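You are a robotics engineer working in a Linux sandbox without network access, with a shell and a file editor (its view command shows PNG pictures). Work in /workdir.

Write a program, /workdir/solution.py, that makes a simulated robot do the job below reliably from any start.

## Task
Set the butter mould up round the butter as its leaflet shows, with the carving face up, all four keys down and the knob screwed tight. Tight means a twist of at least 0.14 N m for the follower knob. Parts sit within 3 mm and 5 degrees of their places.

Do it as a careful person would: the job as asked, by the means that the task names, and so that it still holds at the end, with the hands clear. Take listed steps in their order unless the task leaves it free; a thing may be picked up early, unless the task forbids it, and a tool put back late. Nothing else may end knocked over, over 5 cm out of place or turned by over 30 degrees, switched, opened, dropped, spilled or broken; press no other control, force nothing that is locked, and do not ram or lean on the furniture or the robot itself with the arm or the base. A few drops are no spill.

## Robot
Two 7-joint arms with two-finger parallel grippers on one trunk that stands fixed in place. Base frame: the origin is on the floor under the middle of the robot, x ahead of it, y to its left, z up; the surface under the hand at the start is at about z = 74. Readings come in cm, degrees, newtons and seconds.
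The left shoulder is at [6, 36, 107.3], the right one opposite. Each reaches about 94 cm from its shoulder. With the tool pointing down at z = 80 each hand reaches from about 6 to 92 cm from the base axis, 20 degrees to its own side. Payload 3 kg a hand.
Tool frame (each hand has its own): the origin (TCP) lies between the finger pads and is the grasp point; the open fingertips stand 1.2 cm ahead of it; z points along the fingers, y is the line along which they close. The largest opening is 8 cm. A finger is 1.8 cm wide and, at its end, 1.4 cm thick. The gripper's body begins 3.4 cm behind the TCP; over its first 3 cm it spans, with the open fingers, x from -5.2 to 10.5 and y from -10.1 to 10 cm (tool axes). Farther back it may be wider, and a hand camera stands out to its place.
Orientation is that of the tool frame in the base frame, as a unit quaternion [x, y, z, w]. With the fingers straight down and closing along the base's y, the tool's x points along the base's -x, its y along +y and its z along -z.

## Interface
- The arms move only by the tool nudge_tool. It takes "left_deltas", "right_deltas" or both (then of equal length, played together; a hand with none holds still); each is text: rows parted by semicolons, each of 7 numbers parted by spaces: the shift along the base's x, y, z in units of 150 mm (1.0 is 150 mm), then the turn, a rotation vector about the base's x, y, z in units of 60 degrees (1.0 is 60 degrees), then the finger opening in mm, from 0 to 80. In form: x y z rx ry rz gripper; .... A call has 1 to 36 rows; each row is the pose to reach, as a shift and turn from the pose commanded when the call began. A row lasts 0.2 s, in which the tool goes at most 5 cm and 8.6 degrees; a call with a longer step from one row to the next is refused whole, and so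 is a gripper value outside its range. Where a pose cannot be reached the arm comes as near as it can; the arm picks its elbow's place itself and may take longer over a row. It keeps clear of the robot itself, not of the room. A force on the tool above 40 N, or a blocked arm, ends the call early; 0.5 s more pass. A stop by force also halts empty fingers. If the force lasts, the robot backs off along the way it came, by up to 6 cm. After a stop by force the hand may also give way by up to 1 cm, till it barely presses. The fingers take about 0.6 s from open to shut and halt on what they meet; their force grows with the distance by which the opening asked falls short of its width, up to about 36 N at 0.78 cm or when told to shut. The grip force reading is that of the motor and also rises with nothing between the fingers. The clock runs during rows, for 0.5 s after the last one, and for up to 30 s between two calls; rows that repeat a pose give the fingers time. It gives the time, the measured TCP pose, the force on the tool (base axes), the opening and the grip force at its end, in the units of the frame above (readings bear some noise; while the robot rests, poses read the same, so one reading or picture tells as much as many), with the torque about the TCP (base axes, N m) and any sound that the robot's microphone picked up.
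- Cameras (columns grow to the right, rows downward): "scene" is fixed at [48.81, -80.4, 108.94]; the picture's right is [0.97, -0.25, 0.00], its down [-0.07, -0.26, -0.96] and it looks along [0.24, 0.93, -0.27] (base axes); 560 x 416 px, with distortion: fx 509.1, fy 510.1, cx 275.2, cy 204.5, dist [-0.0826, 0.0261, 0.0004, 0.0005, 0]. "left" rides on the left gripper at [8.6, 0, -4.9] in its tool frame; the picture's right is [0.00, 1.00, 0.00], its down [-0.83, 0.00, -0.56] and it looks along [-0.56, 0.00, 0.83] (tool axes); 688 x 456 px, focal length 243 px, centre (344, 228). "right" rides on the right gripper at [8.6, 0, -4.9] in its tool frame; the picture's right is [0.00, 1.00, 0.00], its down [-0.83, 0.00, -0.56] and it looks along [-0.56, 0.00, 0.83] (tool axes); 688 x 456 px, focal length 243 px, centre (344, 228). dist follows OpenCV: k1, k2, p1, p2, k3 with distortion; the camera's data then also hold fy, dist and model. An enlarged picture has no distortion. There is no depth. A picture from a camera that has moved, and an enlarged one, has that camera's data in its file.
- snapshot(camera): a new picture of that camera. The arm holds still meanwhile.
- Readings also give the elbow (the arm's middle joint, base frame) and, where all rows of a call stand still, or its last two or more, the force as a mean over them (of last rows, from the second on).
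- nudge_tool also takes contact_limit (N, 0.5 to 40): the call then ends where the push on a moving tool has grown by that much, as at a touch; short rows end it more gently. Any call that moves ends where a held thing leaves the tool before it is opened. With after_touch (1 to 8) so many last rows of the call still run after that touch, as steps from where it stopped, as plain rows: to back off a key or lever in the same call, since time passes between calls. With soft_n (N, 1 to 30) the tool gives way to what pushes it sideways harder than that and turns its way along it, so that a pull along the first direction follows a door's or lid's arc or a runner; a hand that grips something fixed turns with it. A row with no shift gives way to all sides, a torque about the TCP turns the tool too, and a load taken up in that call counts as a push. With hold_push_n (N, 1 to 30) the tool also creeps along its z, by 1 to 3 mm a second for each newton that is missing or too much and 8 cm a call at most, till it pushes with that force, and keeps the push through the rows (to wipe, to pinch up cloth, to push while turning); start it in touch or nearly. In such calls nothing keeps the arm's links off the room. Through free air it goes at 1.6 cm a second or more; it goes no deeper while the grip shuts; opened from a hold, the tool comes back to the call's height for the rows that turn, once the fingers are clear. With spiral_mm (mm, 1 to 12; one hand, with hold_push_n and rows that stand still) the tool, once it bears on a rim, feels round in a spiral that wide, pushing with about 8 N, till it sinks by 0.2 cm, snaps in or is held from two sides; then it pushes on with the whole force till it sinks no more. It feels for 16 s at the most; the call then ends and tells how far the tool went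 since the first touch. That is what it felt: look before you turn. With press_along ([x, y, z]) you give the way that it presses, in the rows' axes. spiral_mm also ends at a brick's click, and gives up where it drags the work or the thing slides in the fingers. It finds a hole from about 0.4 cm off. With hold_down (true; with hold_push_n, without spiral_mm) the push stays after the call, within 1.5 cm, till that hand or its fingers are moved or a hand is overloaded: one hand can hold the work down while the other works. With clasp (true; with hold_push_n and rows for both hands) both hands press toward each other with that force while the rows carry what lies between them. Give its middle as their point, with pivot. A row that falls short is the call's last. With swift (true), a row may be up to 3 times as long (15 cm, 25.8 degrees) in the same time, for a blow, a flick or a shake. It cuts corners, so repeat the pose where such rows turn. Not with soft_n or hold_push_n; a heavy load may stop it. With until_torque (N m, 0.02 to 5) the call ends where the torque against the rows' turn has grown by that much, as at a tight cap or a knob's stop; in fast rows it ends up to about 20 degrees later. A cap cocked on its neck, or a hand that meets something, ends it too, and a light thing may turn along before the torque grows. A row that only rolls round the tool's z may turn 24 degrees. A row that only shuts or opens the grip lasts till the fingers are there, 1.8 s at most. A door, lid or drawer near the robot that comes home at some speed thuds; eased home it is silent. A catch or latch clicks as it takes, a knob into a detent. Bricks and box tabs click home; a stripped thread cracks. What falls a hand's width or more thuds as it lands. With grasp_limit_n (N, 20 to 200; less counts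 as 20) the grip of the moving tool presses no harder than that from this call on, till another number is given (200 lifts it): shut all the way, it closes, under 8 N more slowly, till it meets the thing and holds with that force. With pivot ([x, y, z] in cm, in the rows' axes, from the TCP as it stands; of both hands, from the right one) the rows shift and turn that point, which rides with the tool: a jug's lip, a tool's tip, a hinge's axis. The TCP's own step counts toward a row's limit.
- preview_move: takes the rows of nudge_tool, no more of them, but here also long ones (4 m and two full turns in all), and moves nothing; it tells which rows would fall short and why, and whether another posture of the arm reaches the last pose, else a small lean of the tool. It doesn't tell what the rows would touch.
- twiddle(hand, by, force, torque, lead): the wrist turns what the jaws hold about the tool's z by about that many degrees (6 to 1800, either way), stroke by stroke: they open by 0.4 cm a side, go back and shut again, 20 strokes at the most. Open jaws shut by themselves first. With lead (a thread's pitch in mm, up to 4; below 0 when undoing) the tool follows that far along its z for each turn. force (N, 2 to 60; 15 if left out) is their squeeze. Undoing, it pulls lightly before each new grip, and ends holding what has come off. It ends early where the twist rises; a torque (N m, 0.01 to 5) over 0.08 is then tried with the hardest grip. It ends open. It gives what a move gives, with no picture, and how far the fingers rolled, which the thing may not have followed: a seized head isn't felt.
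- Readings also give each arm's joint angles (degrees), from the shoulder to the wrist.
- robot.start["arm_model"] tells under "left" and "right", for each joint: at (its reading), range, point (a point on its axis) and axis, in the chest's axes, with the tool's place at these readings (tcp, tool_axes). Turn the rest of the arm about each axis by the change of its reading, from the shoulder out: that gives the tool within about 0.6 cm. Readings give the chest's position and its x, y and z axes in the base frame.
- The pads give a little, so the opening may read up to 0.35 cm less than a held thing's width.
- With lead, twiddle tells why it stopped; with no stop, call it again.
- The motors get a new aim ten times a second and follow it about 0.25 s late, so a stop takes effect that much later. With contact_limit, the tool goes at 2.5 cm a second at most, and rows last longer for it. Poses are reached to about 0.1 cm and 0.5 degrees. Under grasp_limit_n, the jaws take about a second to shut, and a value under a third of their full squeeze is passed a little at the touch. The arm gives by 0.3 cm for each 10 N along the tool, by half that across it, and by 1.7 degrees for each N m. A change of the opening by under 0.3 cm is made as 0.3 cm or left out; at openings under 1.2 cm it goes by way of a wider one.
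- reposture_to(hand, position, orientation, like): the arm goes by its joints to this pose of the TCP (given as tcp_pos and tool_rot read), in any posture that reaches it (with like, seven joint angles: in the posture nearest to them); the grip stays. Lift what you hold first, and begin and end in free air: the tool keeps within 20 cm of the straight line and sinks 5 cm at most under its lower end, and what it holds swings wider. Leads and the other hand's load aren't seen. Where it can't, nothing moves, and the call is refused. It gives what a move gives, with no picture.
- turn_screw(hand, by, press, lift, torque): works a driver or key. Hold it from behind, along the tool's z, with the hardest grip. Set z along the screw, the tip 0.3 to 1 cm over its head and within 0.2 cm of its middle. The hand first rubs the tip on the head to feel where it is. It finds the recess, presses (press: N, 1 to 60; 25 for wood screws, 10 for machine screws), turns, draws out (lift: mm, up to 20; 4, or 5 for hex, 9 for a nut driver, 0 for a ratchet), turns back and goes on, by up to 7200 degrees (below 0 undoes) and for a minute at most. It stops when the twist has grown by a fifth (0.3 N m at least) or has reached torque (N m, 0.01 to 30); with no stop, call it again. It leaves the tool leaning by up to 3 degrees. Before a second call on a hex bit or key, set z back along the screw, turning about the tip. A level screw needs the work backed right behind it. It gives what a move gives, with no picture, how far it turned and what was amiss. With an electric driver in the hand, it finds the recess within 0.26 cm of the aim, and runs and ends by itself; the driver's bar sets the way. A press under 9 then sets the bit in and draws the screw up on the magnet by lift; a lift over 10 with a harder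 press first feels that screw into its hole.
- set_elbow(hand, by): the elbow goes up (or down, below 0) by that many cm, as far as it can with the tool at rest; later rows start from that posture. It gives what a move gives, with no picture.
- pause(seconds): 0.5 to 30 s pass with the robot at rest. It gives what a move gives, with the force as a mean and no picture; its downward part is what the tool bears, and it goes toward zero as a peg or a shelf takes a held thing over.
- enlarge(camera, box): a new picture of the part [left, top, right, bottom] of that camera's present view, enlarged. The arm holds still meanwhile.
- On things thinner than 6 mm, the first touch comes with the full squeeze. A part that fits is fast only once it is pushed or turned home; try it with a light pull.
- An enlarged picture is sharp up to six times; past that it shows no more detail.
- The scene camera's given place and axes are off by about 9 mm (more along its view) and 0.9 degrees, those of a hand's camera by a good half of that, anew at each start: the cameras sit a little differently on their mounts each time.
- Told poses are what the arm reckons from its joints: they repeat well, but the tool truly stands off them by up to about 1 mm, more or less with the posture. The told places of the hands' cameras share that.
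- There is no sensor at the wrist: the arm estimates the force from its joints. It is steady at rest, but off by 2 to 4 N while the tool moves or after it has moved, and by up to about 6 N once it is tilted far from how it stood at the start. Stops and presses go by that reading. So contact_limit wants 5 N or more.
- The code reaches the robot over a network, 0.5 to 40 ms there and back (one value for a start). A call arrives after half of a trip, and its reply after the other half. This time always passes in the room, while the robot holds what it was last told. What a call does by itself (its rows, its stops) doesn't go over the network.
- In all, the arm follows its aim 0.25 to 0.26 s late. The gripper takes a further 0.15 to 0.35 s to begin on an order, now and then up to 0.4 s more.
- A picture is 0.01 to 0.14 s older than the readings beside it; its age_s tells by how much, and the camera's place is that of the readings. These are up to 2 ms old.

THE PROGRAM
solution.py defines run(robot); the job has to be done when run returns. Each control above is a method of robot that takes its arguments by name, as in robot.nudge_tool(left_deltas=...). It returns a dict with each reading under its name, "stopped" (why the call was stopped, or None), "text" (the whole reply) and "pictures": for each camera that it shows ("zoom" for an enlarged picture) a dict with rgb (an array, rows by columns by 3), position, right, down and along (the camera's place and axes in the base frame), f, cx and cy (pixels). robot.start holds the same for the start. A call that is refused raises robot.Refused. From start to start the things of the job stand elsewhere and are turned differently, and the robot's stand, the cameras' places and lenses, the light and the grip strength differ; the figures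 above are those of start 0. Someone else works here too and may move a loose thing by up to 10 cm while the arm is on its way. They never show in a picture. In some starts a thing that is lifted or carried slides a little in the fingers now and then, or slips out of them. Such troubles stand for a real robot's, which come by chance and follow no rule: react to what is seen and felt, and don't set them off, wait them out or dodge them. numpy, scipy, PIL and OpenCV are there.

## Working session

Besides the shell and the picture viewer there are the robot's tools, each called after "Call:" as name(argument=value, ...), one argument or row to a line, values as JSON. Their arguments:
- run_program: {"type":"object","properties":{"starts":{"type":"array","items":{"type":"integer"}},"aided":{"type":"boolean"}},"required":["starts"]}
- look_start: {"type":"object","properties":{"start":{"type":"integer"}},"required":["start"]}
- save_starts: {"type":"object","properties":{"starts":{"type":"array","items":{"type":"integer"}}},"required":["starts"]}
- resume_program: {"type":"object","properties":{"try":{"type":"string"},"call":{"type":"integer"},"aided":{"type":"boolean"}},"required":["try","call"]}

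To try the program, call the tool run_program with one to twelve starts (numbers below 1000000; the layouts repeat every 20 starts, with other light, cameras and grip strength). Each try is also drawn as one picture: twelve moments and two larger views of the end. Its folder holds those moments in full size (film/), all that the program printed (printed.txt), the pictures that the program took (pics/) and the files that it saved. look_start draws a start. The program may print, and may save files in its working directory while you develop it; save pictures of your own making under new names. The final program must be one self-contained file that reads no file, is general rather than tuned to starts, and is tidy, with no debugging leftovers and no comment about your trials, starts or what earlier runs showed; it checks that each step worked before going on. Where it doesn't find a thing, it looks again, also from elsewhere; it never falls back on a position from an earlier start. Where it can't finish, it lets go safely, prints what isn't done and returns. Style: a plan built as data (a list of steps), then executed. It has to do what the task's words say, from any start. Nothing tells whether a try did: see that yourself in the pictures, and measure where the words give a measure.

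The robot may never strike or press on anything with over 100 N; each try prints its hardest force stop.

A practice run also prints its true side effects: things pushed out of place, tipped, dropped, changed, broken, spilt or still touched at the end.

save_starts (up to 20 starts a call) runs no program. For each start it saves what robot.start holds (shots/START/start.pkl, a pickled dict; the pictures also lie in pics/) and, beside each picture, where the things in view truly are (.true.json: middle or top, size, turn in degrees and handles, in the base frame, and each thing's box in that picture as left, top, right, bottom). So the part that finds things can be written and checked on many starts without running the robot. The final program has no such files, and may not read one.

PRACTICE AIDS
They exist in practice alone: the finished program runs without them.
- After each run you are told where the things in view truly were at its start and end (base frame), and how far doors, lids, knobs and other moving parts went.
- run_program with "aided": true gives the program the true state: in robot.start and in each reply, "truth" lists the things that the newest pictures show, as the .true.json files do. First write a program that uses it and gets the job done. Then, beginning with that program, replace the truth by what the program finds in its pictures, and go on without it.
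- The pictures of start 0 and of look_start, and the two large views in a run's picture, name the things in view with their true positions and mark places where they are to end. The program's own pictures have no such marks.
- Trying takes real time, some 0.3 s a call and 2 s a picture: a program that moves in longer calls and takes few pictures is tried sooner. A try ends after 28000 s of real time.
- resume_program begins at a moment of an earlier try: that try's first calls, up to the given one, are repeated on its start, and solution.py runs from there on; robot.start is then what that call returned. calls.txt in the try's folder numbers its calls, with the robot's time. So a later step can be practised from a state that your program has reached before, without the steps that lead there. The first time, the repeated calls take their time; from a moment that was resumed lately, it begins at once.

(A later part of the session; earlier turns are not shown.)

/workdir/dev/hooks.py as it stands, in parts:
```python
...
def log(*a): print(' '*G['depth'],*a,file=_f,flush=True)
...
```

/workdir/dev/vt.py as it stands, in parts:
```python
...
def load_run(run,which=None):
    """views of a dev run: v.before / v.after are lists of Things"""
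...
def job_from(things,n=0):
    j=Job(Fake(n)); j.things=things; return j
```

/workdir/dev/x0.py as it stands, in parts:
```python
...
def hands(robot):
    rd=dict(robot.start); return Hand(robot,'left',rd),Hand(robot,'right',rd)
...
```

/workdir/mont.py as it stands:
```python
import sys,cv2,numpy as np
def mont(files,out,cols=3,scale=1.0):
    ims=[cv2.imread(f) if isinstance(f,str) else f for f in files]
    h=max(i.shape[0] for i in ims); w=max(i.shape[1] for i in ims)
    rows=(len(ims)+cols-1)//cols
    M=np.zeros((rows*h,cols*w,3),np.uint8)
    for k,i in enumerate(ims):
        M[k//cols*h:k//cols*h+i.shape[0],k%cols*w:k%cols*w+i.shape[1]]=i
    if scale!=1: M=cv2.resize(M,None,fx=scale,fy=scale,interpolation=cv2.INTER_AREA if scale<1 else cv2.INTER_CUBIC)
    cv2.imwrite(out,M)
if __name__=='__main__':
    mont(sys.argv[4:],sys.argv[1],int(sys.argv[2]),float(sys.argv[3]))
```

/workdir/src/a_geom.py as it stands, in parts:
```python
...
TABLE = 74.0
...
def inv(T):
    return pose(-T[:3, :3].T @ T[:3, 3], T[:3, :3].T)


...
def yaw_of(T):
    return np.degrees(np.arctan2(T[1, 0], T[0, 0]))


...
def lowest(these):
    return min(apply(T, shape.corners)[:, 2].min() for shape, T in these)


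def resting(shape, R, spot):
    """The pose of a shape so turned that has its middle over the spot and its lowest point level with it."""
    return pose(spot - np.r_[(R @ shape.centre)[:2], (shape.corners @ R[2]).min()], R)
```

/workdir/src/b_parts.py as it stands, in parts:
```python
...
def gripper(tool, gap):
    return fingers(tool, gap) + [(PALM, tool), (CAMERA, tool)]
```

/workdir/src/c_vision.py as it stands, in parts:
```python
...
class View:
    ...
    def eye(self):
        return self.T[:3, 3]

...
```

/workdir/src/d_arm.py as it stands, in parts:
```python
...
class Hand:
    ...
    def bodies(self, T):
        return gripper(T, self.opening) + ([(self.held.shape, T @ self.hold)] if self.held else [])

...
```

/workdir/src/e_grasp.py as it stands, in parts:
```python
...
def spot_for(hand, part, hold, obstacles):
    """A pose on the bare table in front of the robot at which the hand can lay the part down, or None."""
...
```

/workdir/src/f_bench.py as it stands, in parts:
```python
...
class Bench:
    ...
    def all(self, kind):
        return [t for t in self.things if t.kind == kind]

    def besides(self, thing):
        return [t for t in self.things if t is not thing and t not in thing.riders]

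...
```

```bash
cd /workdir; cat src/g_job.py src/h_run.py | head -c 29500
```

```text
# ---------------------------------------------------------------- the job

# The stations through which each part goes home, as shifts from its place; y counts outward.
STATIONS = {"end": [(0, 0, 4.0), (0, 0, 1.5), (0, 0, -0.12)],
            "plate": [(0, 0, 9.0), (0, 0, 7.2), (0, 0, 0.8), (0, 0, -0.08)],
            "butter": [(0, 0, 7.5), (0, 0, 1.0), (0, 0, 0)],
            "side": [(0, 4.8, 8.0), (0, 4.8, 1.0), (0, 4.2, 0.08), (0, -0.1, 0.08)],
            "key": [(0, 0, 6.0), (0, 0, 3.3), (0, 0, -0.15)],
            "follower": [(0, 0, 4.0), (0, 0, 1.8), (0, 0, -0.05)],
            "knob": [(0, 0, 3.3), (0, 0, 1.4), (0, 0, 0.2)]}
HOME_WITHIN = {"key": 0.8, "butter": 0.4}
COVERED_BY = {"plate": ("butter", 0), "butter": ("follower", 0)}
REACH = 78.5
PART_PRESS_N, RECESS_PRESS_N, RIM_PRESS_N = 9, 12, 18
KNOB_TORQUE_NM = 0.22


class Job(Bench):
    def __init__(self, robot):
        super().__init__(robot)
        self.robot, self.fitted, self.done = robot, {}, set()
        self.strength, self.out_of_grasp = 30.0, collections.Counter()

    @property
    def sole(self):
        return self.all("sole")[0]

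    def target(self, kind, number):
        place = PLACES[kind][number]
        stations = [np.multiply(shift, (1, np.sign(place[1, 3]), 1)) for shift in STATIONS[kind]]
        base = {"knob": ("follower", 0), "key": ("end", number // 2)}.get(kind)
        if base:
            return Target(self.fitted[base], inv(PLACES[base[0]][base[1]]) @ place, stations)
        return Target(self.sole, place, stations)

    # ------------------------------------------------ the sole

    def overreach(self, T):
        """How far the farthest place on a sole at T lies beyond easy reach of the hand that serves it."""
        left, right = self.hands
        spots = [(left, p) for p in apply(T, np.r_[corners(7.9, 4.9, 0), corners(0, 8.5, 0)])] + [(right, T[:3, 3])]
        return max(size((p - hand.shoulder)[:2]) for hand, p in spots) - REACH

    def free_slide(self, obstacles):
        """The shortest slide of the sole into reach that keeps it off the obstacles, or None."""
        sole, options = self.sole, []
        room = min(0.6, clearance(bodies([sole]), obstacles) - 0.1)
        for direction in circle(1, 0, 72):
            slides = [d * direction for d in np.arange(1.0, 32.0)]
            ends = [i for i, slide in enumerate(slides) if self.overreach(shifted(sole.T, slide)) < -0.7]
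            if ends:
                gaps = [clearance([(sole.shape, shifted(sole.T, slide))], obstacles, 4.0) for slide in slides[ends[0]::-2]]
                if min(gaps) > room:
                    options.append((ends[0] - 2 * gaps[0], slides[ends[0]]))
        return min(options, key=lambda option: option[0])[1] if options else None

    def slide(self, hand, thing, tool, by, force):
        """Sets the fingertips on a thing and slides it, pressing it down with that force."""
        hand.feel(backed(tool, 1.0))
        hand.feel(shifted(tool, -0.6 * Z), limit=5, pace=0.3)
        hand.follow([hand.aim] * 4 + hand.route((shifted(hand.aim, by),), 0.4), hold_push_n=force, press_along=[0, 0, -1])
        thing.move_to(shifted(thing.T, (hand.tool - tool)[:3, 3] * [1, 1, 0]))
        hand.aim = hand.tool
        hand.go(backed(hand.aim, APPROACH), pace=1.0)

    def sole_presses(self, slide):
        """Yields a hand, its opening and its pose in the sole's frame: in the recess, or else on the rim that leads."""
        sole, way = self.sole, slide @ self.sole.T[:3, :3]
        in_recess, on_rim = [way / np.abs(way[:2] / half).max() + up * Z for half, up in (((4.3, 1.9), 3.75), ((10.8, 8.0), 4.05))]
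        heading = np.degrees(np.arctan2(-way[1], -way[0]))
        presses = [(5.0, pose(in_recess, rot(Z, yaw) @ DOWN @ rot(Y, pitch))) for pitch in (0, -15, 15, -30, 30) for yaw in (90, -90)]
        presses += [(0.0, tool_at(on_rim, heading, lean * np.cross(Z, unit(way)))) for lean in (0, 12, 24, 36)]
        for (opening, P), hand in itertools.product(presses, sorted(self.hands, key=lambda h: size(sole.p - h.shoulder))):
            tools = (sole.T @ P, backed(sole.T @ P, APPROACH), shifted(sole.T @ P, 10 * Z), shifted(sole.T @ P, slide))
            if all(hand.reaches(T) and has_room(T, opening, bodies(self.besides(sole) + sole.riders), 0.2) for T in tools):
                yield hand, opening, P

    def bring_sole_near(self):
        """Slides the sole over the table until all its places are in reach."""
        sole = self.sole
        for _ in range(5):
            if self.overreach(sole.T) < 0.5:
                return
            slide = self.free_slide(bodies(self.besides(sole)))
            if slide is None:
                slide = self.free_slide(bodies([t for t in self.besides(sole) if t.kind in FITTINGS]))
            if slide is None:
                raise Trouble("the sole is out of reach and hemmed in")
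            hand, opening, press = next(self.sole_presses(slide), (None, None, None))
            if hand is None:
                raise Trouble("the sole is out of reach")
            hand.opening = opening
            self.travel(hand, shifted(sole.T @ press, 10 * Z))
            if self.confirm(self.view(hand), sole):
                self.slide(hand, sole, sole.T @ press, slide, RECESS_PRESS_N if opening else RIM_PRESS_N)
                hand.go(shifted(hand.aim, 10 * Z))
                if settle([self.view(hand)], sole, self.things) > SURE:
                    continue
            self.relocate(sole)
        raise Trouble("the sole does not slide into reach")

    # ------------------------------------------------ picking up

    def choose_pick(self, part, target):
        obstacles = bodies(self.besides(part))
        if part.kind == "knob":
            level = square_to(np.cross(Z, part.T[:3, 2]) + 0.05 * part.T[:3, 0], part.T[:3, 2])
            part.T = pose(part.p, np.c_[level, np.cross(part.T[:3, 2], level), part.T[:3, 2]])
        fitting, others = list(grasps(part.kind, True)), list(grasps(part.kind, False))
        options = [picks(self.hands, part, obstacles, fitting, lambda hand, grasp: target.turned_for(hand, part, grasp, obstacles)),
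                   picks(self.hands, part, obstacles, others, lambda hand, grasp: handover(hand, grasp, self.other(hand), part, target, obstacles)),
                   picks(self.hands, part, obstacles, fitting + others, lambda hand, grasp: True)]
        if tilt_of(part.T) < 30 and part.kind in ("plate", "butter", "follower"):
            del options[1]
        return next(itertools.chain(*options), (None, None))

    def draw_nearer(self, part):
        """Hooks the fingertips behind a part that is hard to reach and slides it in; returns whether that could be tried."""
        for hand, opening, tools in hooks(self.hands, part, self.besides(part)):
            hand.opening, expected = opening, part.centre
            self.travel(hand, backed(tools[0], APPROACH + 2))
            if self.confirm(self.view(hand, part), part):
                tools = [shifted(T, (part.centre - expected) * [1, 1, 0]) for T in tools]
                if hand.reach_in(tools[0]):
                    hand.feel(*tools[1:], pace=0.3)
                    part.T = shifted(part.T, (hand.tool - tools[0])[:3, 3] * [1, 1, 0.5])
                    hand.feel(shifted(hand.aim, 0.8 * unit((tools[0] - tools[-1])[:3, 3] * [1, 1, 0])))
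                hand.feel(backed(hand.aim, APPROACH))
            return True
        return False

    def drag(self, part):
        """Presses on a part that cannot be grasped and slides it to where it has room; returns whether that could be tried."""
        for hand, tool, by in drags(self.hands, part, self.besides(part)):
            hand.opening = 0.0
            self.travel(hand, backed(tool, APPROACH))
            self.slide(hand, part, tool, by, PART_PRESS_N)
            return True
        return False

    def come_over(self, part, target):
        """Brings a hand to just short of the part, looking at it on the way; returns the hand and its grasp."""
        views = [] if self.carrier(part) else self.examine(part)
        for attempt in range(8):
            hand, grasp = self.choose_pick(part, target)
            awkward = not grasp or part.kind == "butter" and grasp.roll
            if awkward and not self.carrier(part) and (self.draw_nearer if part.kind == "butter" else self.drag)(part):
                views = self.examine(part)
                continue
            if not grasp:
                self.out_of_grasp[part] += 1
                raise Trouble(f"the {part.kind} lies where no hand can take it")
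            hand.opening, planned = grasp.opening, grasp.tool(part.T)
            self.travel(hand, shifted(backed(planned, APPROACH), 7 * Z))
            if self.confirm(self.view(hand, part), part, views):
                if hand.feel(backed(grasp.tool(part.T), APPROACH)):
                    raise Trouble(f"something is in the way to the {part.kind}")
                if self.confirm(self.view(hand, part), part, views):
                    if (is_near(grasp.tool(part.T), planned, 0.12, 1.5) or hand.reaches(grasp.tool(part.T), -0.3)
                            and opening_for(grasp, part.T, part, bodies(self.besides(part)), 0.0)):
                        return hand, grasp
                    continue
            if attempt > 1 and self.carrier(part):
                self.loosen(part)
                views = self.examine(part)
            else:
                views = self.relocate(part)
        raise Trouble(f"no grasp on the {part.kind} holds up")

    def close_on(self, hand, part, grasp):
        """Goes in, shuts the fingers and checks that the part is between them."""
        tool = grasp.tool(part.T)
        if not hand.reach_in(backed(tool, 2.5), tool):
            raise Trouble(f"the fingers met something at the {part.kind}")
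        if part.kind == "butter":
            hand.grip_gently(grasp.width, self.strength)
            if grasp.width > 5:
                part.shape = butter_shape(min(grasp.width, hand.gap + 0.1 + hand.grip_force / 40))
        elif grasp.roll:
            hand.grip(0, grasp_limit_n=20)
        else:
            hand.grip(0, grasp_limit_n=200)
            self.strength = hand.grip_force
        if not grasp.width - (0.9 if part.kind == "butter" else 0.45) < hand.gap < max(grasp.width, grasp.span) + 0.25:
            raise Trouble(f"the fingers missed the {part.kind}")
        self.loosen(part)
        hand.held, hand.hold, hand.width = part, inv(hand.tool) @ part.T, grasp.width

    def pick(self, part, target):
        hand, grasp = self.come_over(part, target)
        self.close_on(hand, part, grasp)
        drawn_out = shifted(hand.aim, target.way_out(part))
        if hand.feel(drawn_out, shifted(drawn_out, 2.0 * Z), limit=18):
            raise Trouble(f"the {part.kind} does not come free")
        if grasp.roll and part.kind != "butter":
            hand.grip(0, grasp_limit_n=200)
        hand.go(shifted(hand.aim, 6.0 * Z), pace=2.0)
        slanted = hand.gap > grasp.width + 0.05 or not grasp.roll
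        self.measure_hold(hand, self.view(hand, part), [inv(grasp.T)] + [hand.hold] * slanted)
        return hand

    def measure_hold(self, hand, view, guesses=()):
        """Sees how the part lies in the fingers, which it may have slid in or left."""
        if hand.has_lost_hold:
            raise Trouble(f"the {hand.held.kind} has slipped out")
        part, others, tool, results = Thing(hand.held.kind, hand.held.T), self.besides(hand.held), hand.tool, []
        if part.kind == "butter" and hand.width > 5:
            part.shape = butter_shape(hand.gap + hand.grip_force / 100)
        if part.shape.weights[view.edge_points(part, others)].sum() < 25:
            return
        guesses = list(guesses) or [hand.hold]
        slid = [pose((x, 0, z), rot(Y, pitch)) @ guesses[0]
                for pitch in (0, -15, 15, -30, 30) for x, z in ((0, 0.8), (-0.8, 0), (0.8, 0))]
        shifts, turns = (0.05 if part.kind == "side" else 0.4, 0.15, 0.4), (8.0 if part.kind == "butter" else 1.5, 6.0, 2.0)
        for holds, tolerances, doubt in ((guesses, FINE, 0.0), (slid, COARSE[1:], 0.08)):
            for hold in holds:
                part.T = tool @ hold
                prior = Prior(part.T, shifts, turns, tool[:3, :3])
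                results.append((share_found(fit([view], {part: prior}, others, tolerances)[part]) - doubt, part.T))
            share, T = max(results, key=lambda result: result[0])
            if share > 0.82:
                break
        if share < 0.35:
            raise Trouble(f"the {part.kind} cannot be made out in the fingers")
        hand.held.T, hand.hold = T, inv(tool) @ T

    def pass_on(self, giver, target):
        """Hands the part over, so that the other hand holds it as it has to be fitted; returns that hand, or None."""
        part, taker = giver.held, self.other(giver)
        given = Grasp(inv(giver.hold), giver.width, 0)
        plan = handover(giver, given, taker, part, target, bodies(self.besides(part)))
        if not plan:
            return None
        taken, meeting = plan
        self.travel(giver, meeting @ given.T)
        taker.opening = taken.opening
        self.cross(taker, backed(taken.tool(part.T), 10))
        self.measure_hold(giver, self.view(giver, part))
        if taker.feel(backed(taken.tool(part.T), APPROACH)) or not self.confirm(self.view(taker, part), part):
            raise Trouble(f"the {part.kind} is not where the {taker.name} hand expects it")
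        giver.hold = inv(giver.tool) @ part.T
        self.close_on(taker, part, taken)
        giver.held = None
        giver.grip(giver.width + 1.0)
        giver.feel(backed(giver.aim, 4.0))
        giver.go(backed(giver.aim, 10.0))
        self.park(giver)
        self.measure_hold(taker, self.view(taker, part), [inv(taken.T)])
        return taker

    def put_down(self, hand):
        """Lays the held part on a free spot of the table."""
        spot = spot_for(hand, hand.held, hand.hold, bodies(self.besides(hand.held)))
        if spot is None:
            raise Trouble(f"there is no room to lay the {hand.held.kind} down")
        tool = spot @ inv(hand.hold)
        self.travel(hand, shifted(tool, 1.5 * Z))
        hand.feel(shifted(tool, -0.3 * Z), limit=5, pace=0.15)
        self.let_go(hand)

    # ------------------------------------------------ fitting

    def measure(self, hand):
        """Sees the held part and the mould in one picture, where enough of them shows."""
        view = self.view(hand, hand.held) if hand.held.shape.radius < 4 else self.view(hand)
        self.measure_hold(hand, view)
        in_sight = sum(t.shape.weights[view.edge_points(t, self.things)].sum() for t in [self.sole] + self.sole.riders) > 100
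        if in_sight and not self.confirm(view, self.sole):
            raise Trouble("the mould is not where it was")

    def advance(self, hand, target, here, there):
        """Takes the held part to the next station; where it lands on a rim it is drawn back and tried a little aside."""
        inward = unit(there - here)
        across = np.cross(X, inward)
        gently = dict(limit=6 if hand.held.kind in ("butter", "knob") else 9, pace=0.25 if there is target.stations[-1] else 0.5)
        near_enough = HOME_WITHIN.get(hand.held.kind, 0.16) if there is target.stations[-1] else 0.4
        for aside in (0 * X, 0 * X, 0.12 * across, -0.12 * across, 0.12 * X, -0.12 * X):
            hand.feel(*[target.pose(shift + aside) @ inv(hand.hold) for shift in (here, there)], **gently)
            self.measure(hand)
            reached = apply(inv(target.base.T), hand.held.p) - target.place[:3, 3]
            if min(there @ inward, 0) - reached @ inward < near_enough:
                return
            hand.feel(target.pose(here) @ inv(hand.hold), limit=15)
            self.measure(hand)
        raise Trouble(f"the {hand.held.kind} does not go home")

    def go_through(self, hand, target, stations):
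        """Takes the held part from station to station, correcting at each; in trouble it is drawn back to the last one."""
        for here, there in zip(stations, stations[1:]):
            try:
                self.advance(hand, target, here, there)
            except Trouble:
                if not hand.has_lost_hold:
                    hand.feel(target.pose(target.stations[-2] if there is target.stations[-1] else here) @ inv(hand.hold), limit=15)
                raise

    def bring_in(self, part, target, stations):
        """Fetches the part and takes it through the stations; returns the hand and the target as it suits the hand."""
        hand, turned = self.take(part, target)
        self.travel(hand, turned.pose(stations[0]) @ inv(hand.hold))
        self.measure(hand)
        self.go_through(hand, turned, stations)
        return hand, turned

    def screw_down(self, hand, target):
        """Sets the knob on the follower's stud and turns it until the twist has risen to that of a tight knob."""
        hand.feel(*[target.pose(shift) @ inv(hand.hold) for shift in target.stations[-2:]], limit=5, pace=0.12)
        hand.held, lean = None, lean_and_yaw(hand.aim)[0]
        on_head = apply(target.pose(), (0, 0, 3.45))
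        for _ in range(12):
            reply = self.robot.twiddle(hand=hand.name, by=450, force=20, torque=KNOB_TORQUE_NM, lead=1.3)
            stopped = hand.take_in(reply)["stopped"]
            hand.aim, hand.opening = hand.tool, hand.gap
            if stopped and "torque asked for" in stopped:
                return
            hand.feel(tool_at(on_head, lean_and_yaw(hand.aim)[1], lean))
        raise Trouble("the knob does not come tight")

    def let_go(self, hand):
        hand.held = None
        hand.grip(max(hand.opening, hand.width + 0.9))
        hand.feel(backed(hand.aim, 2.5))
        hand.go(shifted(hand.aim, 4.0 * Z))

    def misfit(self, views, part, target, start=None):
        """How far a part is seen to lie from its place; a turn, or edges that are missing, count as a distance."""
        goal = target.pose()
        part.T = goal if start is None else start
        support = fit(views, {part: Prior(part.T, (0.3, 0.3, 0.005 if part.kind == "butter" else 0.3), 2.0)}, self.things)[part]
        middle = size(part.centre - apply(goal, part.shape.centre))
        return max(middle, 0.06 * size(step_between(goal, part.T)[3:]), 0.6 - 0.7 * share_found(support))

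    def take(self, part, target):
        """Gets the part into a hand that can fit it; returns that hand and the target as it suits the hand."""
        for hand in self.hands:
            if hand.held and hand.held is not part:
                self.put_down(hand)
        hand = next((hand for hand in self.hands if hand.held), None)
        for _ in range(5):
            hand = hand or self.pick(part, target)
            turned = target.turned_for(hand, part, Grasp(inv(hand.hold), hand.width, 0), bodies(self.besides(part)), -0.2)
            if turned and hand.hold[2, 2] < (-0.99 if part.kind == "knob" else -0.7):
                return hand, turned
            hand = self.pass_on(hand, target) or self.put_down(hand)
        raise Trouble(f"the {part.kind} cannot be brought to its place")

    def fit_part(self, kind, number):
        part, target = self.next_part(kind), self.target(kind, number)
        for allowed in (0.17, 0.22, 0.27) if kind == "butter" else (0.27,):
            hand, turned = self.bring_in(part, target, target.stations[:-1] if kind == "knob" else target.stations)
            if kind == "knob":
                self.screw_down(hand, turned)
            self.let_go(hand)
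            view = self.view(hand, part)
            self.confirm(view, self.sole)
            if self.misfit([view], part, target) < allowed or self.misfit(self.examine(self.sole), part, target) < allowed:
                return self.count_as_fitted(part, number)
        raise Trouble(f"the {kind} is not in its place")

    def hang_on_tenons(self, kind, number):
        """Stands a side on the sole with the tenons half through its slots."""
        side, target = self.next_part(kind), self.target(kind, number)
        hand, _ = self.bring_in(side, target, target.stations[:-1] + [target.midway])
        self.let_go(hand)
        side.T = turned_like(side.T, target.pose())
        self.sole.carry(side, shifted(target.place, target.midway * Y))

    def slide_home(self, kind, number):
        """Slides a side home by its top edge, so that the inner finger passes over the butter."""
        side, target = self.next_part(kind), self.target(kind, number)
        self.done.discard(("hang_on_tenons", kind, number))
        self.misfit(self.examine(self.sole), side, target, side.T)
        for allowed in (0.15, 0.2, 0.27):
            self.sole.carry(side, inv(self.sole.T) @ side.T)
            options = [(hand, grasp) for grasp in top_edge_grasps() for hand in self.hands
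                       if all(hand.reaches(grasp.tool(T)) for T in (side.T, shifted(side.T, 8 * Z), target.pose()))]
            if not options:
                raise Trouble("the side is out of reach")
            hand, grasp = options[0]
            hand.opening = grasp.width + 1.2
            self.travel(hand, backed(grasp.tool(side.T), 4.0))
            if not self.confirm(self.view(hand), side):
                raise Trouble("the side does not stand on its tenons")
            self.close_on(hand, side, grasp)
            self.go_through(hand, target, [target.midway, target.stations[-1]])
            self.let_go(hand)
            self.sole.carry(side, target.place)
            if self.misfit(self.examine(self.sole), side, target, side.T) < allowed:
                self.done.add(("hang_on_tenons", kind, number))
                return self.count_as_fitted(side, number)
        raise Trouble("the side is not in its place")

    def count_as_fitted(self, part, number):
        self.sole.carry(part, PLACES[part.kind][number])
        self.fitted[part.kind, number] = part

    def next_part(self, kind):
        """A part of that kind that is not fitted yet: one that has left the rack first, unless no hand could take it."""
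        spare = [t for t in self.all(kind) if t not in self.fitted.values()]
        return min(spare, key=lambda t: (t not in self.sole.riders, self.out_of_grasp[t], self.carrier(t) is not None))

    # ------------------------------------------------ checking and recovering

    def seems_off(self, views, kind, number):
        part, target = self.fitted[kind, number], Target(self.sole, PLACES[kind][number], [])
        twin = part.copy_at(target.pose())
        in_sight = sum(twin.shape.weights[view.edge_points(twin, self.besides(part))].sum() for view in views) > 50
        before, off = part.T, in_sight and self.misfit(views, part, target) > 0.4
        part.T = before
        return off

    def inspect(self):
        """Looks the mould over; a part that is plainly off its place, seen from all sides, has to be fitted again."""
        views = self.examine(self.sole)
        suspects = [place for place in self.fitted if COVERED_BY.get(place[0]) not in self.fitted and self.seems_off(views, *place)]
        views = self.examine(self.sole, (45, 135)) if suspects else views
        for place in suspects:
            if self.seems_off(views, *place):
                self.loosen(self.fitted.pop(place))
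                self.done = {step for step in self.done if step[1:] != place}

    def withdraw(self, hand):
        """Brings a hand out of whatever it was at and up to its parking place."""
        if hand.held and hand.has_lost_hold:
            lost, hand.held = hand.held, None
            lost.T = resting(lost.shape, lost.T[:3, :3], np.r_[lost.centre[:2], TABLE])
        hand.aim = hand.tool
        if not hand.held and not hand.is_parked:
            hand.grip(max(hand.opening, min(hand.gap + 1.1, 8.0)) if hand.opening < hand.gap else hand.opening)
            hand.feel(backed(hand.aim, 3.0), limit=15)
        try:
            self.park(hand)
        except Trouble:
            hand.feel(shifted(hand.aim, 6.0 * Z), limit=15)
            hand.unwind()

    def recover(self):
        for hand in sorted(self.hands, key=lambda hand: hand.held is not None):
            self.withdraw(hand)
        if ("survey",) in self.done:
            self.inspect()
            if self.overreach(self.sole.T) > 0.5 and ("plate", 0) not in self.fitted:
                self.done.discard(("bring_sole_near",))

    def stand_clear(self):
        """Lays down whatever is still held, and parks both hands."""
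        for hand in self.hands:
            with contextlib.suppress(Trouble, self.robot.Refused):
                self.withdraw(hand)
        for hand in self.hands:
            with contextlib.suppress(Trouble, self.robot.Refused):
                if hand.held:
                    self.put_down(hand)
                    self.park(hand)


PLAN = [("survey",), ("bring_sole_near",),
        ("fit_part", "end", 0), ("fit_part", "end", 1),
        ("fit_part", "plate", 0),
        ("fit_part", "butter", 0),
        ("hang_on_tenons", "side", 0), ("slide_home", "side", 0),
        ("hang_on_tenons", "side", 1), ("slide_home", "side", 1),
        ("fit_part", "key", 0), ("fit_part", "key", 1), ("fit_part", "key", 2), ("fit_part", "key", 3),
        ("fit_part", "follower", 0),
        ("fit_part", "knob", 0),
        ("inspect",)]
ATTEMPTS = 5


def words_for(step):
    return " ".join(str(word) for word in step).replace("_", " ")


def run(robot):
    """Always does the first step of the plan that is not done, so that a step that came undone is taken up again."""
    job, attempts, troubled = Job(robot), collections.Counter(), False
    while (left := [step for step in PLAN if step not in job.done]) and attempts[left[0]] < ATTEMPTS:
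        step = left[0]
        try:
            if troubled:
                job.recover()
                troubled = False
            else:
                attempts[step] += 1
                getattr(job, step[0])(*step[1:])
                job.done.add(step)
        except (Trouble, robot.Refused) as trouble:
            print(f"{words_for(step)}: {trouble}")
            attempts[step] += troubled
            troubled = True
    job.stand_clear()
    print("Not done: " + "; ".join(map(words_for, left)) if left else "The mould is set up.")
```

```bash
cd /workdir; cat v/hold3.py; ls runs | tail -n 18; cat runs/071_*180*/printed.txt | head -30; cat dev/hooks.py; cat dev/vt.py
```

```text
exec(open('/workdir/dev/vt.py').read())
import sys,collections
def mk(l):
    T=l['told']; m=Mount(); m.error=l['mount']; m.known=True
    pic=dict(right=T[:3,0],down=T[:3,1],along=T[:3,2],position=T[:3,3],f=l['f'],cx=l['middle'][0]+0.5,cy=l['middle'][1]+0.5,rgb=cv2.imdecode(l['rgb'],1))
    return View(pic,m,fingers(l['tool'],l['gap'])+[(PALM,backed(l['tool'],0.3))]+gripper(l['otool'],l['ogap']))
out=[]
for run in sys.argv[2:]:
  for d in sorted(glob.glob('/workdir/runs/%s*'%run)):
    f=open(d+'/log.pkl','rb')
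    while True:
        try: l=pickle.load(f)
        except Exception: break
        if l.get('held') is None or not l['truth']: continue
        things=[Thing(k,T) for k,T in l['before']]; held=things[l['held']]; kind=held.kind
        tr=[t for t in l['truth'] if KIND.get(t['name'])==kind]
        if not tr or l['gap']<0.5: continue
        tr=min(tr,key=lambda t:size(np.array(t['centre'])-held.centre)); view=mk(l); tool=l['tool']; others=[t for t in things if t is not held]
        part=Thing(kind,held.T)
        if kind=='butter' and l['gap']>4.6: part.shape=butter_shape(l['gap']+0.04)
        if part.shape.weights[view.edge_points(part,others)].sum()<25: continue
        shifts, turns = (0.05 if kind == "side" else 0.4, 0.15, 0.4), (8.0 if kind == "butter" else 1.5, 6.0, 2.0)
        hold=inv(tool)@held.T
        def one(h,tol):
            part.T=tool@h; s=fit([view],{part:Prior(part.T,shifts,turns,tool[:3,:3])},others,tol)[part]
            return dict(share=float(share_found(s)),hits=s[0],n=s[1],err=size(part.centre-tr['centre']),dt=tilt_of(part.T)-tr['tilt'],move=step_between(hold,inv(tool)@part.T))
        first=one(hold,FINE); sl=[]
        if first['share']<0.82 or first['err']>0.35 or abs(first['dt'])>4:
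            sl=[one(pose((x,0,z),rot(Y,p))@hold,COARSE[1:]) for p in (0,-15,15,-30,30) for x,z in((0,0.8),(-0.8,0),(0.8,0))]
        out.append((d[-12:],l['tag'],kind,first,sl))
    pickle.dump(out,open(sys.argv[1],'wb'))
069_start176
069_start178
070_start161
070_start169
070_start175
070_start180
070_start182
070_start183
070_start187
070_start194
071_start161
071_start180
071_start181
071_start184
071_start185
071_start186
071_start188
071_start190
fit part end 0: the left hand stopped in row 21 (left hand): the held thing left the tool; the commanded pose is now the measured one
fit part plate 0: there is no room to lay the plate down
fit part plate 0: there is no room to lay the plate down
fit part plate 0: there is no room to lay the plate down
fit part plate 0: there is no room to lay the plate down
fit part plate 0: there is no room to lay the plate down
Not done: fit part plate 0; fit part butter 0; hang on tenons side 0; slide home side 0; hang on tenons side 1; slide home side 1; fit part key 0; fit part key 1; fit part key 2; fit part key 3; fit part follower 0; fit part knob 0; inspect

# ======== dev hooks
import pickle, time, functools, traceback, copy
np.set_printoptions(precision=2,suppress=True,linewidth=200)
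KIND={'mould sole':'sole','mould end':'end','mould side':'side','mould key':'key','carved print plate':'plate','butter block':'butter','mould follower':'follower','follower knob':'knob','mould rack':'rack','mould parts board':'board','mould leaflet':'leaflet'}
_f=open('log.txt','w'); _p=open('log.pkl','wb'); G={'job':None,'n':0,'depth':0,'calls':0,'truth':None,'view':None}
def log(*a): print(' '*G['depth'],*a,file=_f,flush=True)
def fmt(a):
    if isinstance(a,Thing): return '%s@%s/%.0f/t%.0f'%(a.kind,a.centre,yaw_of(a.T),tilt_of(a.T))
    if isinstance(a,Hand): return a.name
    if isinstance(a,Grasp): return 'G(p%s z%s y%s w%.1f r%d o%s)'%(a.T[:3,3],a.T[:3,2],a.T[:3,1],a.width,a.roll,a.opening)
    if isinstance(a,View): return 'v%d'%a.n
    if isinstance(a,(float,np.floating)): return '%.2f'%a
    if isinstance(a,np.ndarray): return str(a[:3,3] if a.shape==(4,4) else a)
    if isinstance(a,(list,tuple)): return '['+','.join(map(fmt,a[:3]))+']'
    if isinstance(a,(str,int,bool,np.bool_)) or a is None: return str(a)
    return '.'
def trace(cls,name,pre=False,post=None):
    f=getattr(cls,name)
    @functools.wraps(f)
    def g(self,*a,**k):
        if pre: log('>',name,*map(fmt,a),'call',G['calls'],'t',G['job'].hands[0].readings['t']); G['depth']+=1
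        t0=time.process_time()
        try: r=f(self,*a,**k)
        except Trouble as e:
            if not getattr(e,'seen',0): log('!!',name,e); e.seen=1
            raise
        finally: G['depth']-=pre
        dt=time.process_time()-t0
        if post: log(name,post(self,a,r),'(%.0fs)'%dt if dt>3 else '')
        return r
    setattr(cls,name,g)
def vs_truth(t):
    c=[np.array(x['centre']) for x in (G['truth'] or []) if KIND.get(x['name'])==t.kind]
    return 'true%+s'%(min(c,key=lambda q:size(q-t.centre))-t.centre) if c else ''
_fit=fit
def fit(views,priors,others=(),*a,**k):
    before={t:t.T for t in priors}; r=_fit(views,priors,others,*a,**k); G['support']=r; G['step']={t:step_between(before[t],t.T) for t in priors}; return r
def sup(): return ' '.join('%s %.0f/%.0f'%(t.kind[:3],*s) for t,s in G['support'].items() if s[1]>0)
def flush_view():
    if G['view']:
        d=G['view']; d['after']=[(t.kind,t.T) for t in G['job'].things]; pickle.dump(d,_p); _p.flush(); G['view']=None
_view=Hand.view
def view(self,other,points=None):
    flush_view(); aim=self.aim; v=_view(self,other,points); G['aimerr']=step_between(aim,self.aim); v.n=G['n']; G['n']+=1
    G['view']=dict(tag=v.n,hand=self.name,told=v.told,f=v.f,middle=v.middle,rgb=cv2.imencode('.png',v.rgb)[1],tool=self.tool,gap=self.gap,otool=other.tool,ogap=other.gap,mount=self.mount.error.copy(),before=[(t.kind,t.T) for t in G['job'].things],truth=G['truth'],held=self.held and G['job'].things.index(self.held))
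    return v
Hand.view=view
_take=Hand.take_in
def take_in(self,reply):
    if not reply: return _take(self,reply)
    flush_view(); r=_take(self,reply); n=self.name
    extra=[l.replace('the force on the tool changed by as much as was asked','touch').split('; the commanded')[0][:200] for l in r['text'].split('\n') if not l.startswith(('left_','right_','t:','chest','left joints','right joints','stops so far','fingers rolled','strokes'))]
    extra=[e for e in extra if not e.startswith('stops')]
    if extra or G.get('verbose'): log('   *',n,self.tool[:3,3],'F',r[n+'_ft_force'],'gap',self.gap,r[n+'_grip_force'],extra)
    return r
Hand.take_in=take_in
class Spy:
    def __init__(s,r): s.r=r; s.start=r.start; s.Refused=r.Refused
    def __getattr__(s,name):
        def call(**k):
            G['calls']+=1; G['last']=name; r=getattr(s.r,name)(**k)
            if r.get('truth'): G['truth']=r['truth']
            return r
        return call
_init=Job.__init__
def init(self,robot): G['job']=self; _init(self,robot)
Job.__init__=init
for n in("hang_on_tenons","slide_home","fit_part","survey","bring_sole_near","relocate","draw_nearer","drag","pass_on","put_down","screw_down","recover","inspect","stand_clear"):
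    if hasattr(Job,n): trace(Job,n,True)
trace(Job,'best_in',post=lambda s,a,r:'%s %.2f %s'%(a[1].kind,r[0],fmt(r[1])))
trace(Job,'calibrate',post=lambda s,a,r:'%s %s %s'%(a[0].name,a[0].mount.error,sup()))
trace(Job,'confirm',post=lambda s,a,r:'%s %s %s step%s %s %s'%(fmt(a[0]),r,fmt(a[1]),list(G['step'].values())[0],sup(),vs_truth(a[1])))
trace(Job,'measure_hold',post=lambda s,a,r:'%s tcp%s lean%s %s %s'%(fmt(a[1]),inv(a[0].hold)[:3,3],inv(a[0].hold)[:3,2],sup(),vs_truth(a[0].held)))
_bring=Job.target
def target(s,k,n): G['target']=_bring(s,k,n); return G['target']
Job.target=target
def off(s,part):
    t=G['target']; return step_between(t.place,turned_like(inv(t.base.T)@part.T,t.place))
trace(Job,'measure',post=lambda s,a,r:'off%s F%s ae%s'%(off(s,a[0].held),a[0].force,G['aimerr'][:3]))
trace(Job,'choose_pick',post=lambda s,a,r:'%s %s J%s'%(fmt(a[0]),fmt(r),r[0] and np.array(r[0].posture(r[1].tool(a[0].T)))))
trace(Job,'examine',post=lambda s,a,r:'%s %s %s %s'%(fmt(r),fmt(a[0]),sup(),vs_truth(a[0])))
trace(Job,'free_slide',post=lambda s,a,r:fmt(r))
trace(Job,'misfit',post=lambda s,a,r:'%s %.2f %s %s %s'%(fmt(a[0]),r,list(G['step'].values())[0],sup(),vs_truth(a[1])))
_gg=Hand.grip_gently; _sq=Hand.squeeze
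def sq(s,o):
    F=_sq(s,o); G['soft'].append('%.2f>%.2f/%.1f'%(o,s.gap,np.mean(F))); return F
Hand.squeeze=sq
def gg(s,w,st):
    G['soft']=[]
    try: _gg(s,w,st)
    finally:
        a=G['soft']; G['soft']=None
        log('closings %.0fN n%d'%(st,len(a)),*a[::-1])
Hand.grip_gently=gg
_grip=Hand.grip
def grip(s,o,**k):
    _grip(s,o,**k)
    if G.get('soft') is None: log('grip %s %.2f gap %.2f N %.1f'%(s.name,s.opening,s.gap,s.grip_force))
Hand.grip=grip
#trace(Hand,'grip',post=lambda s,a,r:'%s %.2f gap %.2f N %.1f'%(s.name,s.opening,s.gap,s.readings[s.name+'_grip_force']))
_run=run
def run(robot):
    try: _run(Spy(robot))
    except Exception as e:
        log(traceback.format_exc()); print('EXC',repr(e)[:200])
    flush_view(); log('end, calls',G['calls'],'cpu %.0f'%time.process_time())
import sys,pickle,time,glob
sys.path.insert(0,'/workdir')
for f in sorted(glob.glob('/workdir/src/[a-g]_*.py')): exec(compile(open(f).read(),f,'exec'))
from mont import mont
np.set_printoptions(precision=3,suppress=True,linewidth=170)
KIND={'mould sole':'sole','mould end':'end','mould side':'side','mould key':'key','carved print plate':'plate','butter block':'butter','mould follower':'follower','follower knob':'knob','mould rack':'rack','mould parts board':'board','mould leaflet':'leaflet'}
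TR=pickle.load(open('/workdir/truths.pkl','rb'))
def true_things(lst):
    out=[]
    for t in lst:
        if t['name'] in KIND:
            c=t['centre']; out.append(Thing(KIND[t['name']],flat(c[0],c[1],c[2]-t['size'][2]/2,t['yaw'])))
            out[-1].tilt=t['tilt']
    return out
def draw(v,things,scale=1,others=(),gain=1.0):
    im=cv2.resize(np.clip(255*(v.rgb[...,::-1]/255.)**(1/gain),0,255).astype(np.uint8),None,fx=scale,fy=scale,interpolation=cv2.INTER_CUBIC)
    for t in things:
        i=v.edge_points(t,list(things)+list(others))
        for p in v.project(apply(t.T,t.shape.points[i])):
            q=(p+0.5)*scale-0.5
            cv2.circle(im,(int(q[0]*16),int(q[1]*16)),14,(0,255,0),-1,cv2.LINE_AA,4)
    return im
def load_views(path,mounts):
    out=[]
    for l in pickle.load(open(path,'rb')):
        h=l['cam']
        if h=='scene': continue
        v=View(l['pic'],mounts[h],fingers(pose(*l['poses'][h]),l['gaps'][h])); v.tag=l['tag']; v.hand=h; v.log=l; out.append(v)
    return out

def start_views(s):
    d=pickle.load(open(f'/workdir/shots/{s}/start.pkl','rb'))
    return [View(d['pictures'][h],Mount(),fingers(pose(d[h+'_tcp_pos'],Rotation.from_quat(d[h+'_tool_rot']).as_matrix()),8)) for h in('left','right')]

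def load_log(path,mounts=None):
    mounts=mounts or {'left':Mount(),'right':Mount()}
    out=[]
    for l in pickle.load(open(path,'rb')):
        T=l['told']; pic=dict(right=T[:3,0],down=T[:3,1],along=T[:3,2],position=T[:3,3],f=l['f'],cx=l['middle'][0]+0.5,cy=l['middle'][1]+0.5,rgb=l['rgb'])
        v=View(pic,mounts[l['hand']],fingers(l['tool'],l['gap'])+[(PALM,backed(l['tool'],0.3))]+gripper(l['otool'],l['ogap'])); v.tag=l['tag']; v.hand=l['hand']; v.log=l; out.append(v)
    return out

def load_run(run,which=None):
    """views of a dev run: v.before / v.after are lists of Things"""
    path=glob.glob('/workdir/runs/%s*/log.pkl'%run)[0]; out={}
    with open(path,'rb') as f:
        while True:
            try: l=pickle.load(f)
            except EOFError: break
            if which is not None and l['tag'] not in which: continue
            T=l['told']; m=Mount(); m.error=l['mount']; m.known=bool(np.any(m.error))
            pic=dict(right=T[:3,0],down=T[:3,1],along=T[:3,2],position=T[:3,3],f=l['f'],cx=l['middle'][0]+0.5,cy=l['middle'][1]+0.5,rgb=cv2.imdecode(l['rgb'],1))
            v=View(pic,m,fingers(l['tool'],l['gap'])+[(PALM,backed(l['tool'],0.3))]+gripper(l['otool'],l['ogap'])); v.log=l; v.n=l['tag']
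            v.before=[Thing(k,T) for k,T in l['before']]; v.after=[Thing(k,T) for k,T in l['after']]; out[l['tag']]=v
    return out

class Fake:
    def __init__(s,n=0): s.start=pickle.load(open(f'/workdir/shots/{n}/start.pkl','rb'))
def job_from(things,n=0):
    j=Job(Fake(n)); j.things=things; return j
```

```bash
cd /workdir; grep -n "plate" runs/071_start180/log.txt | head -24 | cut -c1-220; grep -n -A12 "> put_down" runs/071_start180/log.txt | head -30 | cut -c1-200; cat dev/show.py
```

```text
7:  best_in plate 0.89 plate@[ 71.37 -25.35  75.91]/91/t0 (22s)
84: > fit_part plate 0 call 148 t 412.3
85:  examine [v51,v52] plate@[ 71.44 -25.32  75.79]/91/t0 pla 468/505 true[-0.14 -0.08  0.01] 
86:  choose_pick plate@[ 71.44 -25.32  75.79]/91/t0 [right,G(p[-5.7   0.    1.39] z[ 0.  0. -1.] y[0. 1. 0.] w5.8 r0 o8.0)] J[ 57.8    0.13  35.05 -86.87] (10s)
87:  confirm v53 True plate@[ 71.44 -25.3   75.8 ]/91/t0 step[-0.    0.02  0.01  0.    0.07  0.02] pla 701/750 true[-0.14 -0.1  -0.  ] 
88:  confirm v54 True plate@[ 71.43 -25.31  75.81]/91/t0 step[-0.01 -0.01  0.01  0.05  0.12  0.02] pla 705/750 true[-0.13 -0.09 -0.01] 
93:   !! put_down there is no room to lay the plate down
99: > fit_part plate 0 call 169 t 467.4
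102:   !! put_down there is no room to lay the plate down
109: > fit_part plate 0 call 179 t 494.3
112:   !! put_down there is no room to lay the plate down
119: > fit_part plate 0 call 189 t 521.0
122:   !! put_down there is no room to lay the plate down
129: > fit_part plate 0 call 199 t 549.6
132:   !! put_down there is no room to lay the plate down
136:   !! put_down there is no room to lay the plate down
92:  > put_down right call 162 t 446.5
93-   !! put_down there is no room to lay the plate down
94- > recover call 162 t 446.5
95-  > inspect call 163 t 450.4
96-   examine [v56,v57] sole@[66.06 -1.73 75.43]/81/t0 sol 383/485 end 330/397 end 286/406 true[-0.06  0.13 -0.03] 
97-   misfit [v56,v57] 0.07 [ 0.03  0.06  0.05  0.17 -0.13  0.13] end 333/397 true[-0.03  0.09 -0.07] 
98-   misfit [v56,v57] 0.09 [ 0.04 -0.02  0.05 -0.04 -0.16  0.06] end 298/406 true[-0.12  0.15 -0.08] 
99- > fit_part plate 0 call 169 t 467.4
100-  > pass_on right . call 169 t 467.4
101:  > put_down right call 169 t 467.4
102-   !! put_down there is no room to lay the plate down
103- > recover call 169 t 467.4
104-  grip left 8.00 gap 8.01 N 0.1
105-  > inspect call 173 t 477.9
106-   examine [v58,v59] sole@[66.04 -1.73 75.43]/81/t0 sol 386/484 end 327/397 end 291/406 true[-0.04  0.13 -0.03] 
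107-   misfit [v58,v59] 0.10 [ 0.02  0.09  0.07  0.26 -0.17  0.12] end 329/397 true[-0.01  0.07 -0.1 ] 
108-   misfit [v58,v59] 0.09 [ 0.02 -0.02  0.07  0.04 -0.07  0.05] end 296/406 true[-0.09  0.16 -0.1 ] 
109- > fit_part plate 0 call 179 t 494.3
110-  > pass_on right . call 179 t 494.3
111:  > put_down right call 179 t 494.3
112-   !! put_down there is no room to lay the plate down
113- > recover call 179 t 494.3
114-  grip left 8.00 gap 8.01 N 0.1
115-  > inspect call 183 t 504.7
116-   examine [v60,v61] sole@[66.05 -1.74 75.43]/81/t0 sol 384/486 end 329/397 end 295/406 true[-0.05  0.14 -0.03] 
117-   misfit [v60,v61] 0.10 [ 0.01  0.09  0.08  0.26 -0.09  0.05] end 328/397 true[-0.02  0.07 -0.1 ] 
118-   misfit [v60,v61] 0.08 [ 0.03 -0.01  0.06  0.09 -0.15  0.06] end 300/407 true[-0.11  0.15 -0.09] 
119- > fit_part plate 0 call 189 t 521.0
120-  > pass_on right . call 189 t 521.0
121:  > put_down right call 189 t 521.0
# usage: show.py RUN n[b|r][:x0,y0,x1,y1] ...  -> v/show.png  (b: before, r: raw)
exec(open('/workdir/dev/vt.py').read())
import re
specs=[re.match(r'(\d+)([br]?)(?::(.*))?',a).groups() for a in sys.argv[2:]]
vs=load_run(sys.argv[1],[int(s[0]) for s in specs]); ims=[]
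for n,m,box_ in specs:
    v=vs[int(n)]; th=[] if m=='r' else v.before if m=='b' else v.after
    sc=1
    if box_: b=[int(x) for x in box_.split(',')]; sc=min(688/(b[2]-b[0]),456/(b[3]-b[1]))
    im=draw(v,th,sc)
    if box_: im=im[int(b[1]*sc):int(b[3]*sc),int(b[0]*sc):int(b[2]*sc)]
    c=np.zeros((456,688,3),np.uint8); im=im[:456,:688]; c[:im.shape[0],:im.shape[1]]=im
    cv2.putText(c,n+m,(5,20),0,0.7,(0,255,255),2); ims.append(c)
while len(ims)%2 and len(ims)>1: ims.append(0*ims[0])
cv2.imwrite('/workdir/v/show.png',np.vstack([np.hstack(ims[i:i+2]) for i in range(0,len(ims),2)]))
```

```bash
cd /workdir; export OMP_NUM_THREADS=1 OPENBLAS_NUM_THREADS=1; cat > v/t1.py <<'E'
exec(open('/workdir/dev/vt.py').read())
vs=load_run('071_start180',[55,56])
v=vs[55]
for t in v.after: print(t.kind,t.p,round(yaw_of(t.T)))
import matplotlib
E
python3 v/t1.py 2>&1 | head -20; python3 dev/show.py 071_start180 0r 1r 55 56
```

```text
rack [71.154 25.221 74.023] -91
end [64.789 -9.536 75.824] 81
end [67.273  6.054 75.864] 81
side [77.653 25.141 74.827] -91
side [83.152 25.074 74.83 ] -91
key [66.024 15.783 74.409] -91
key [66.098 21.781 74.416] -91
key [71.038 15.721 74.412] -91
key [71.106 21.711 74.419] -91
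sole [66.004 -1.731 74.021] 81
board [ 71.402 -25.439  73.983] 91
plate [ 71.344 -25.312  83.34 ] 91
butter [ 79.329 -21.82   75.36 ] 88
knob [59.639 14.155 77.861] 163
leaflet [91.597 -3.842 74.176] -93
follower [ 56.827 -28.143  75.374] 141
Traceback (most recent call last):
  File "/workdir/v/t1.py", line 5, in <module>
    import matplotlib
ModuleNotFoundError: No module named 'matplotlib'
```

View /workdir/v/show.png

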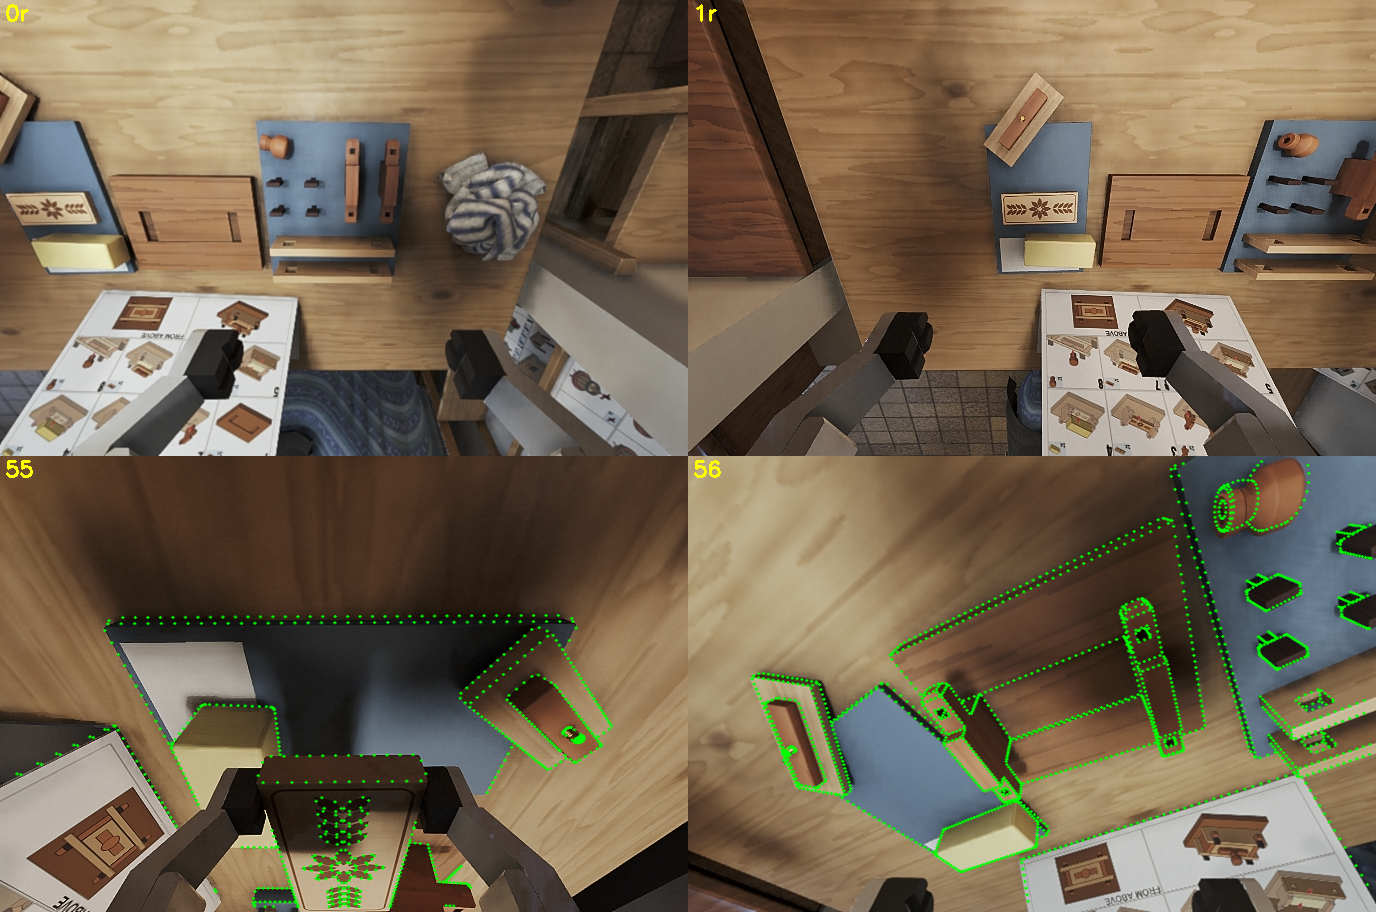

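```bash
cd /workdir; export OMP_NUM_THREADS=1 OPENBLAS_NUM_THREADS=1; sed -n 89,92p runs/071_start180/log.txt | cut -c1-200; cat > v/t1.py <<'E'
exec(open('/workdir/dev/vt.py').read())
vs=load_run('071_start180',[55])
v=vs[55]; j=job_from(v.after); part=j.all('plate')[0]; hand=j.hands[1]; hand.width=5.8
hold=inv(v.log['tool'])@part.T
T=resting(part.shape,np.eye(3),np.array([50,-16,TABLE])); print(lowest(gripper(T@inv(hold),6.8))-TABLE)
print(spot_for(hand,part,hold,bodies(j.besides(part))))
E
python3 v/t1.py 2>&1 | head -20; ps aux | grep hold3 | wc -l
```

```text
  grip right 0.00 gap 5.81 N 23.9
  measure_hold v55 tcp[-5.73  0.04  1.28] lean[-0.01  0.   -1.  ] pla 204/218 true[-0.14 -0.09 -0.1 ] 
  > pass_on right . call 162 t 446.5
  > put_down right call 162 t 446.5
0.06948554738950463
None
3
```

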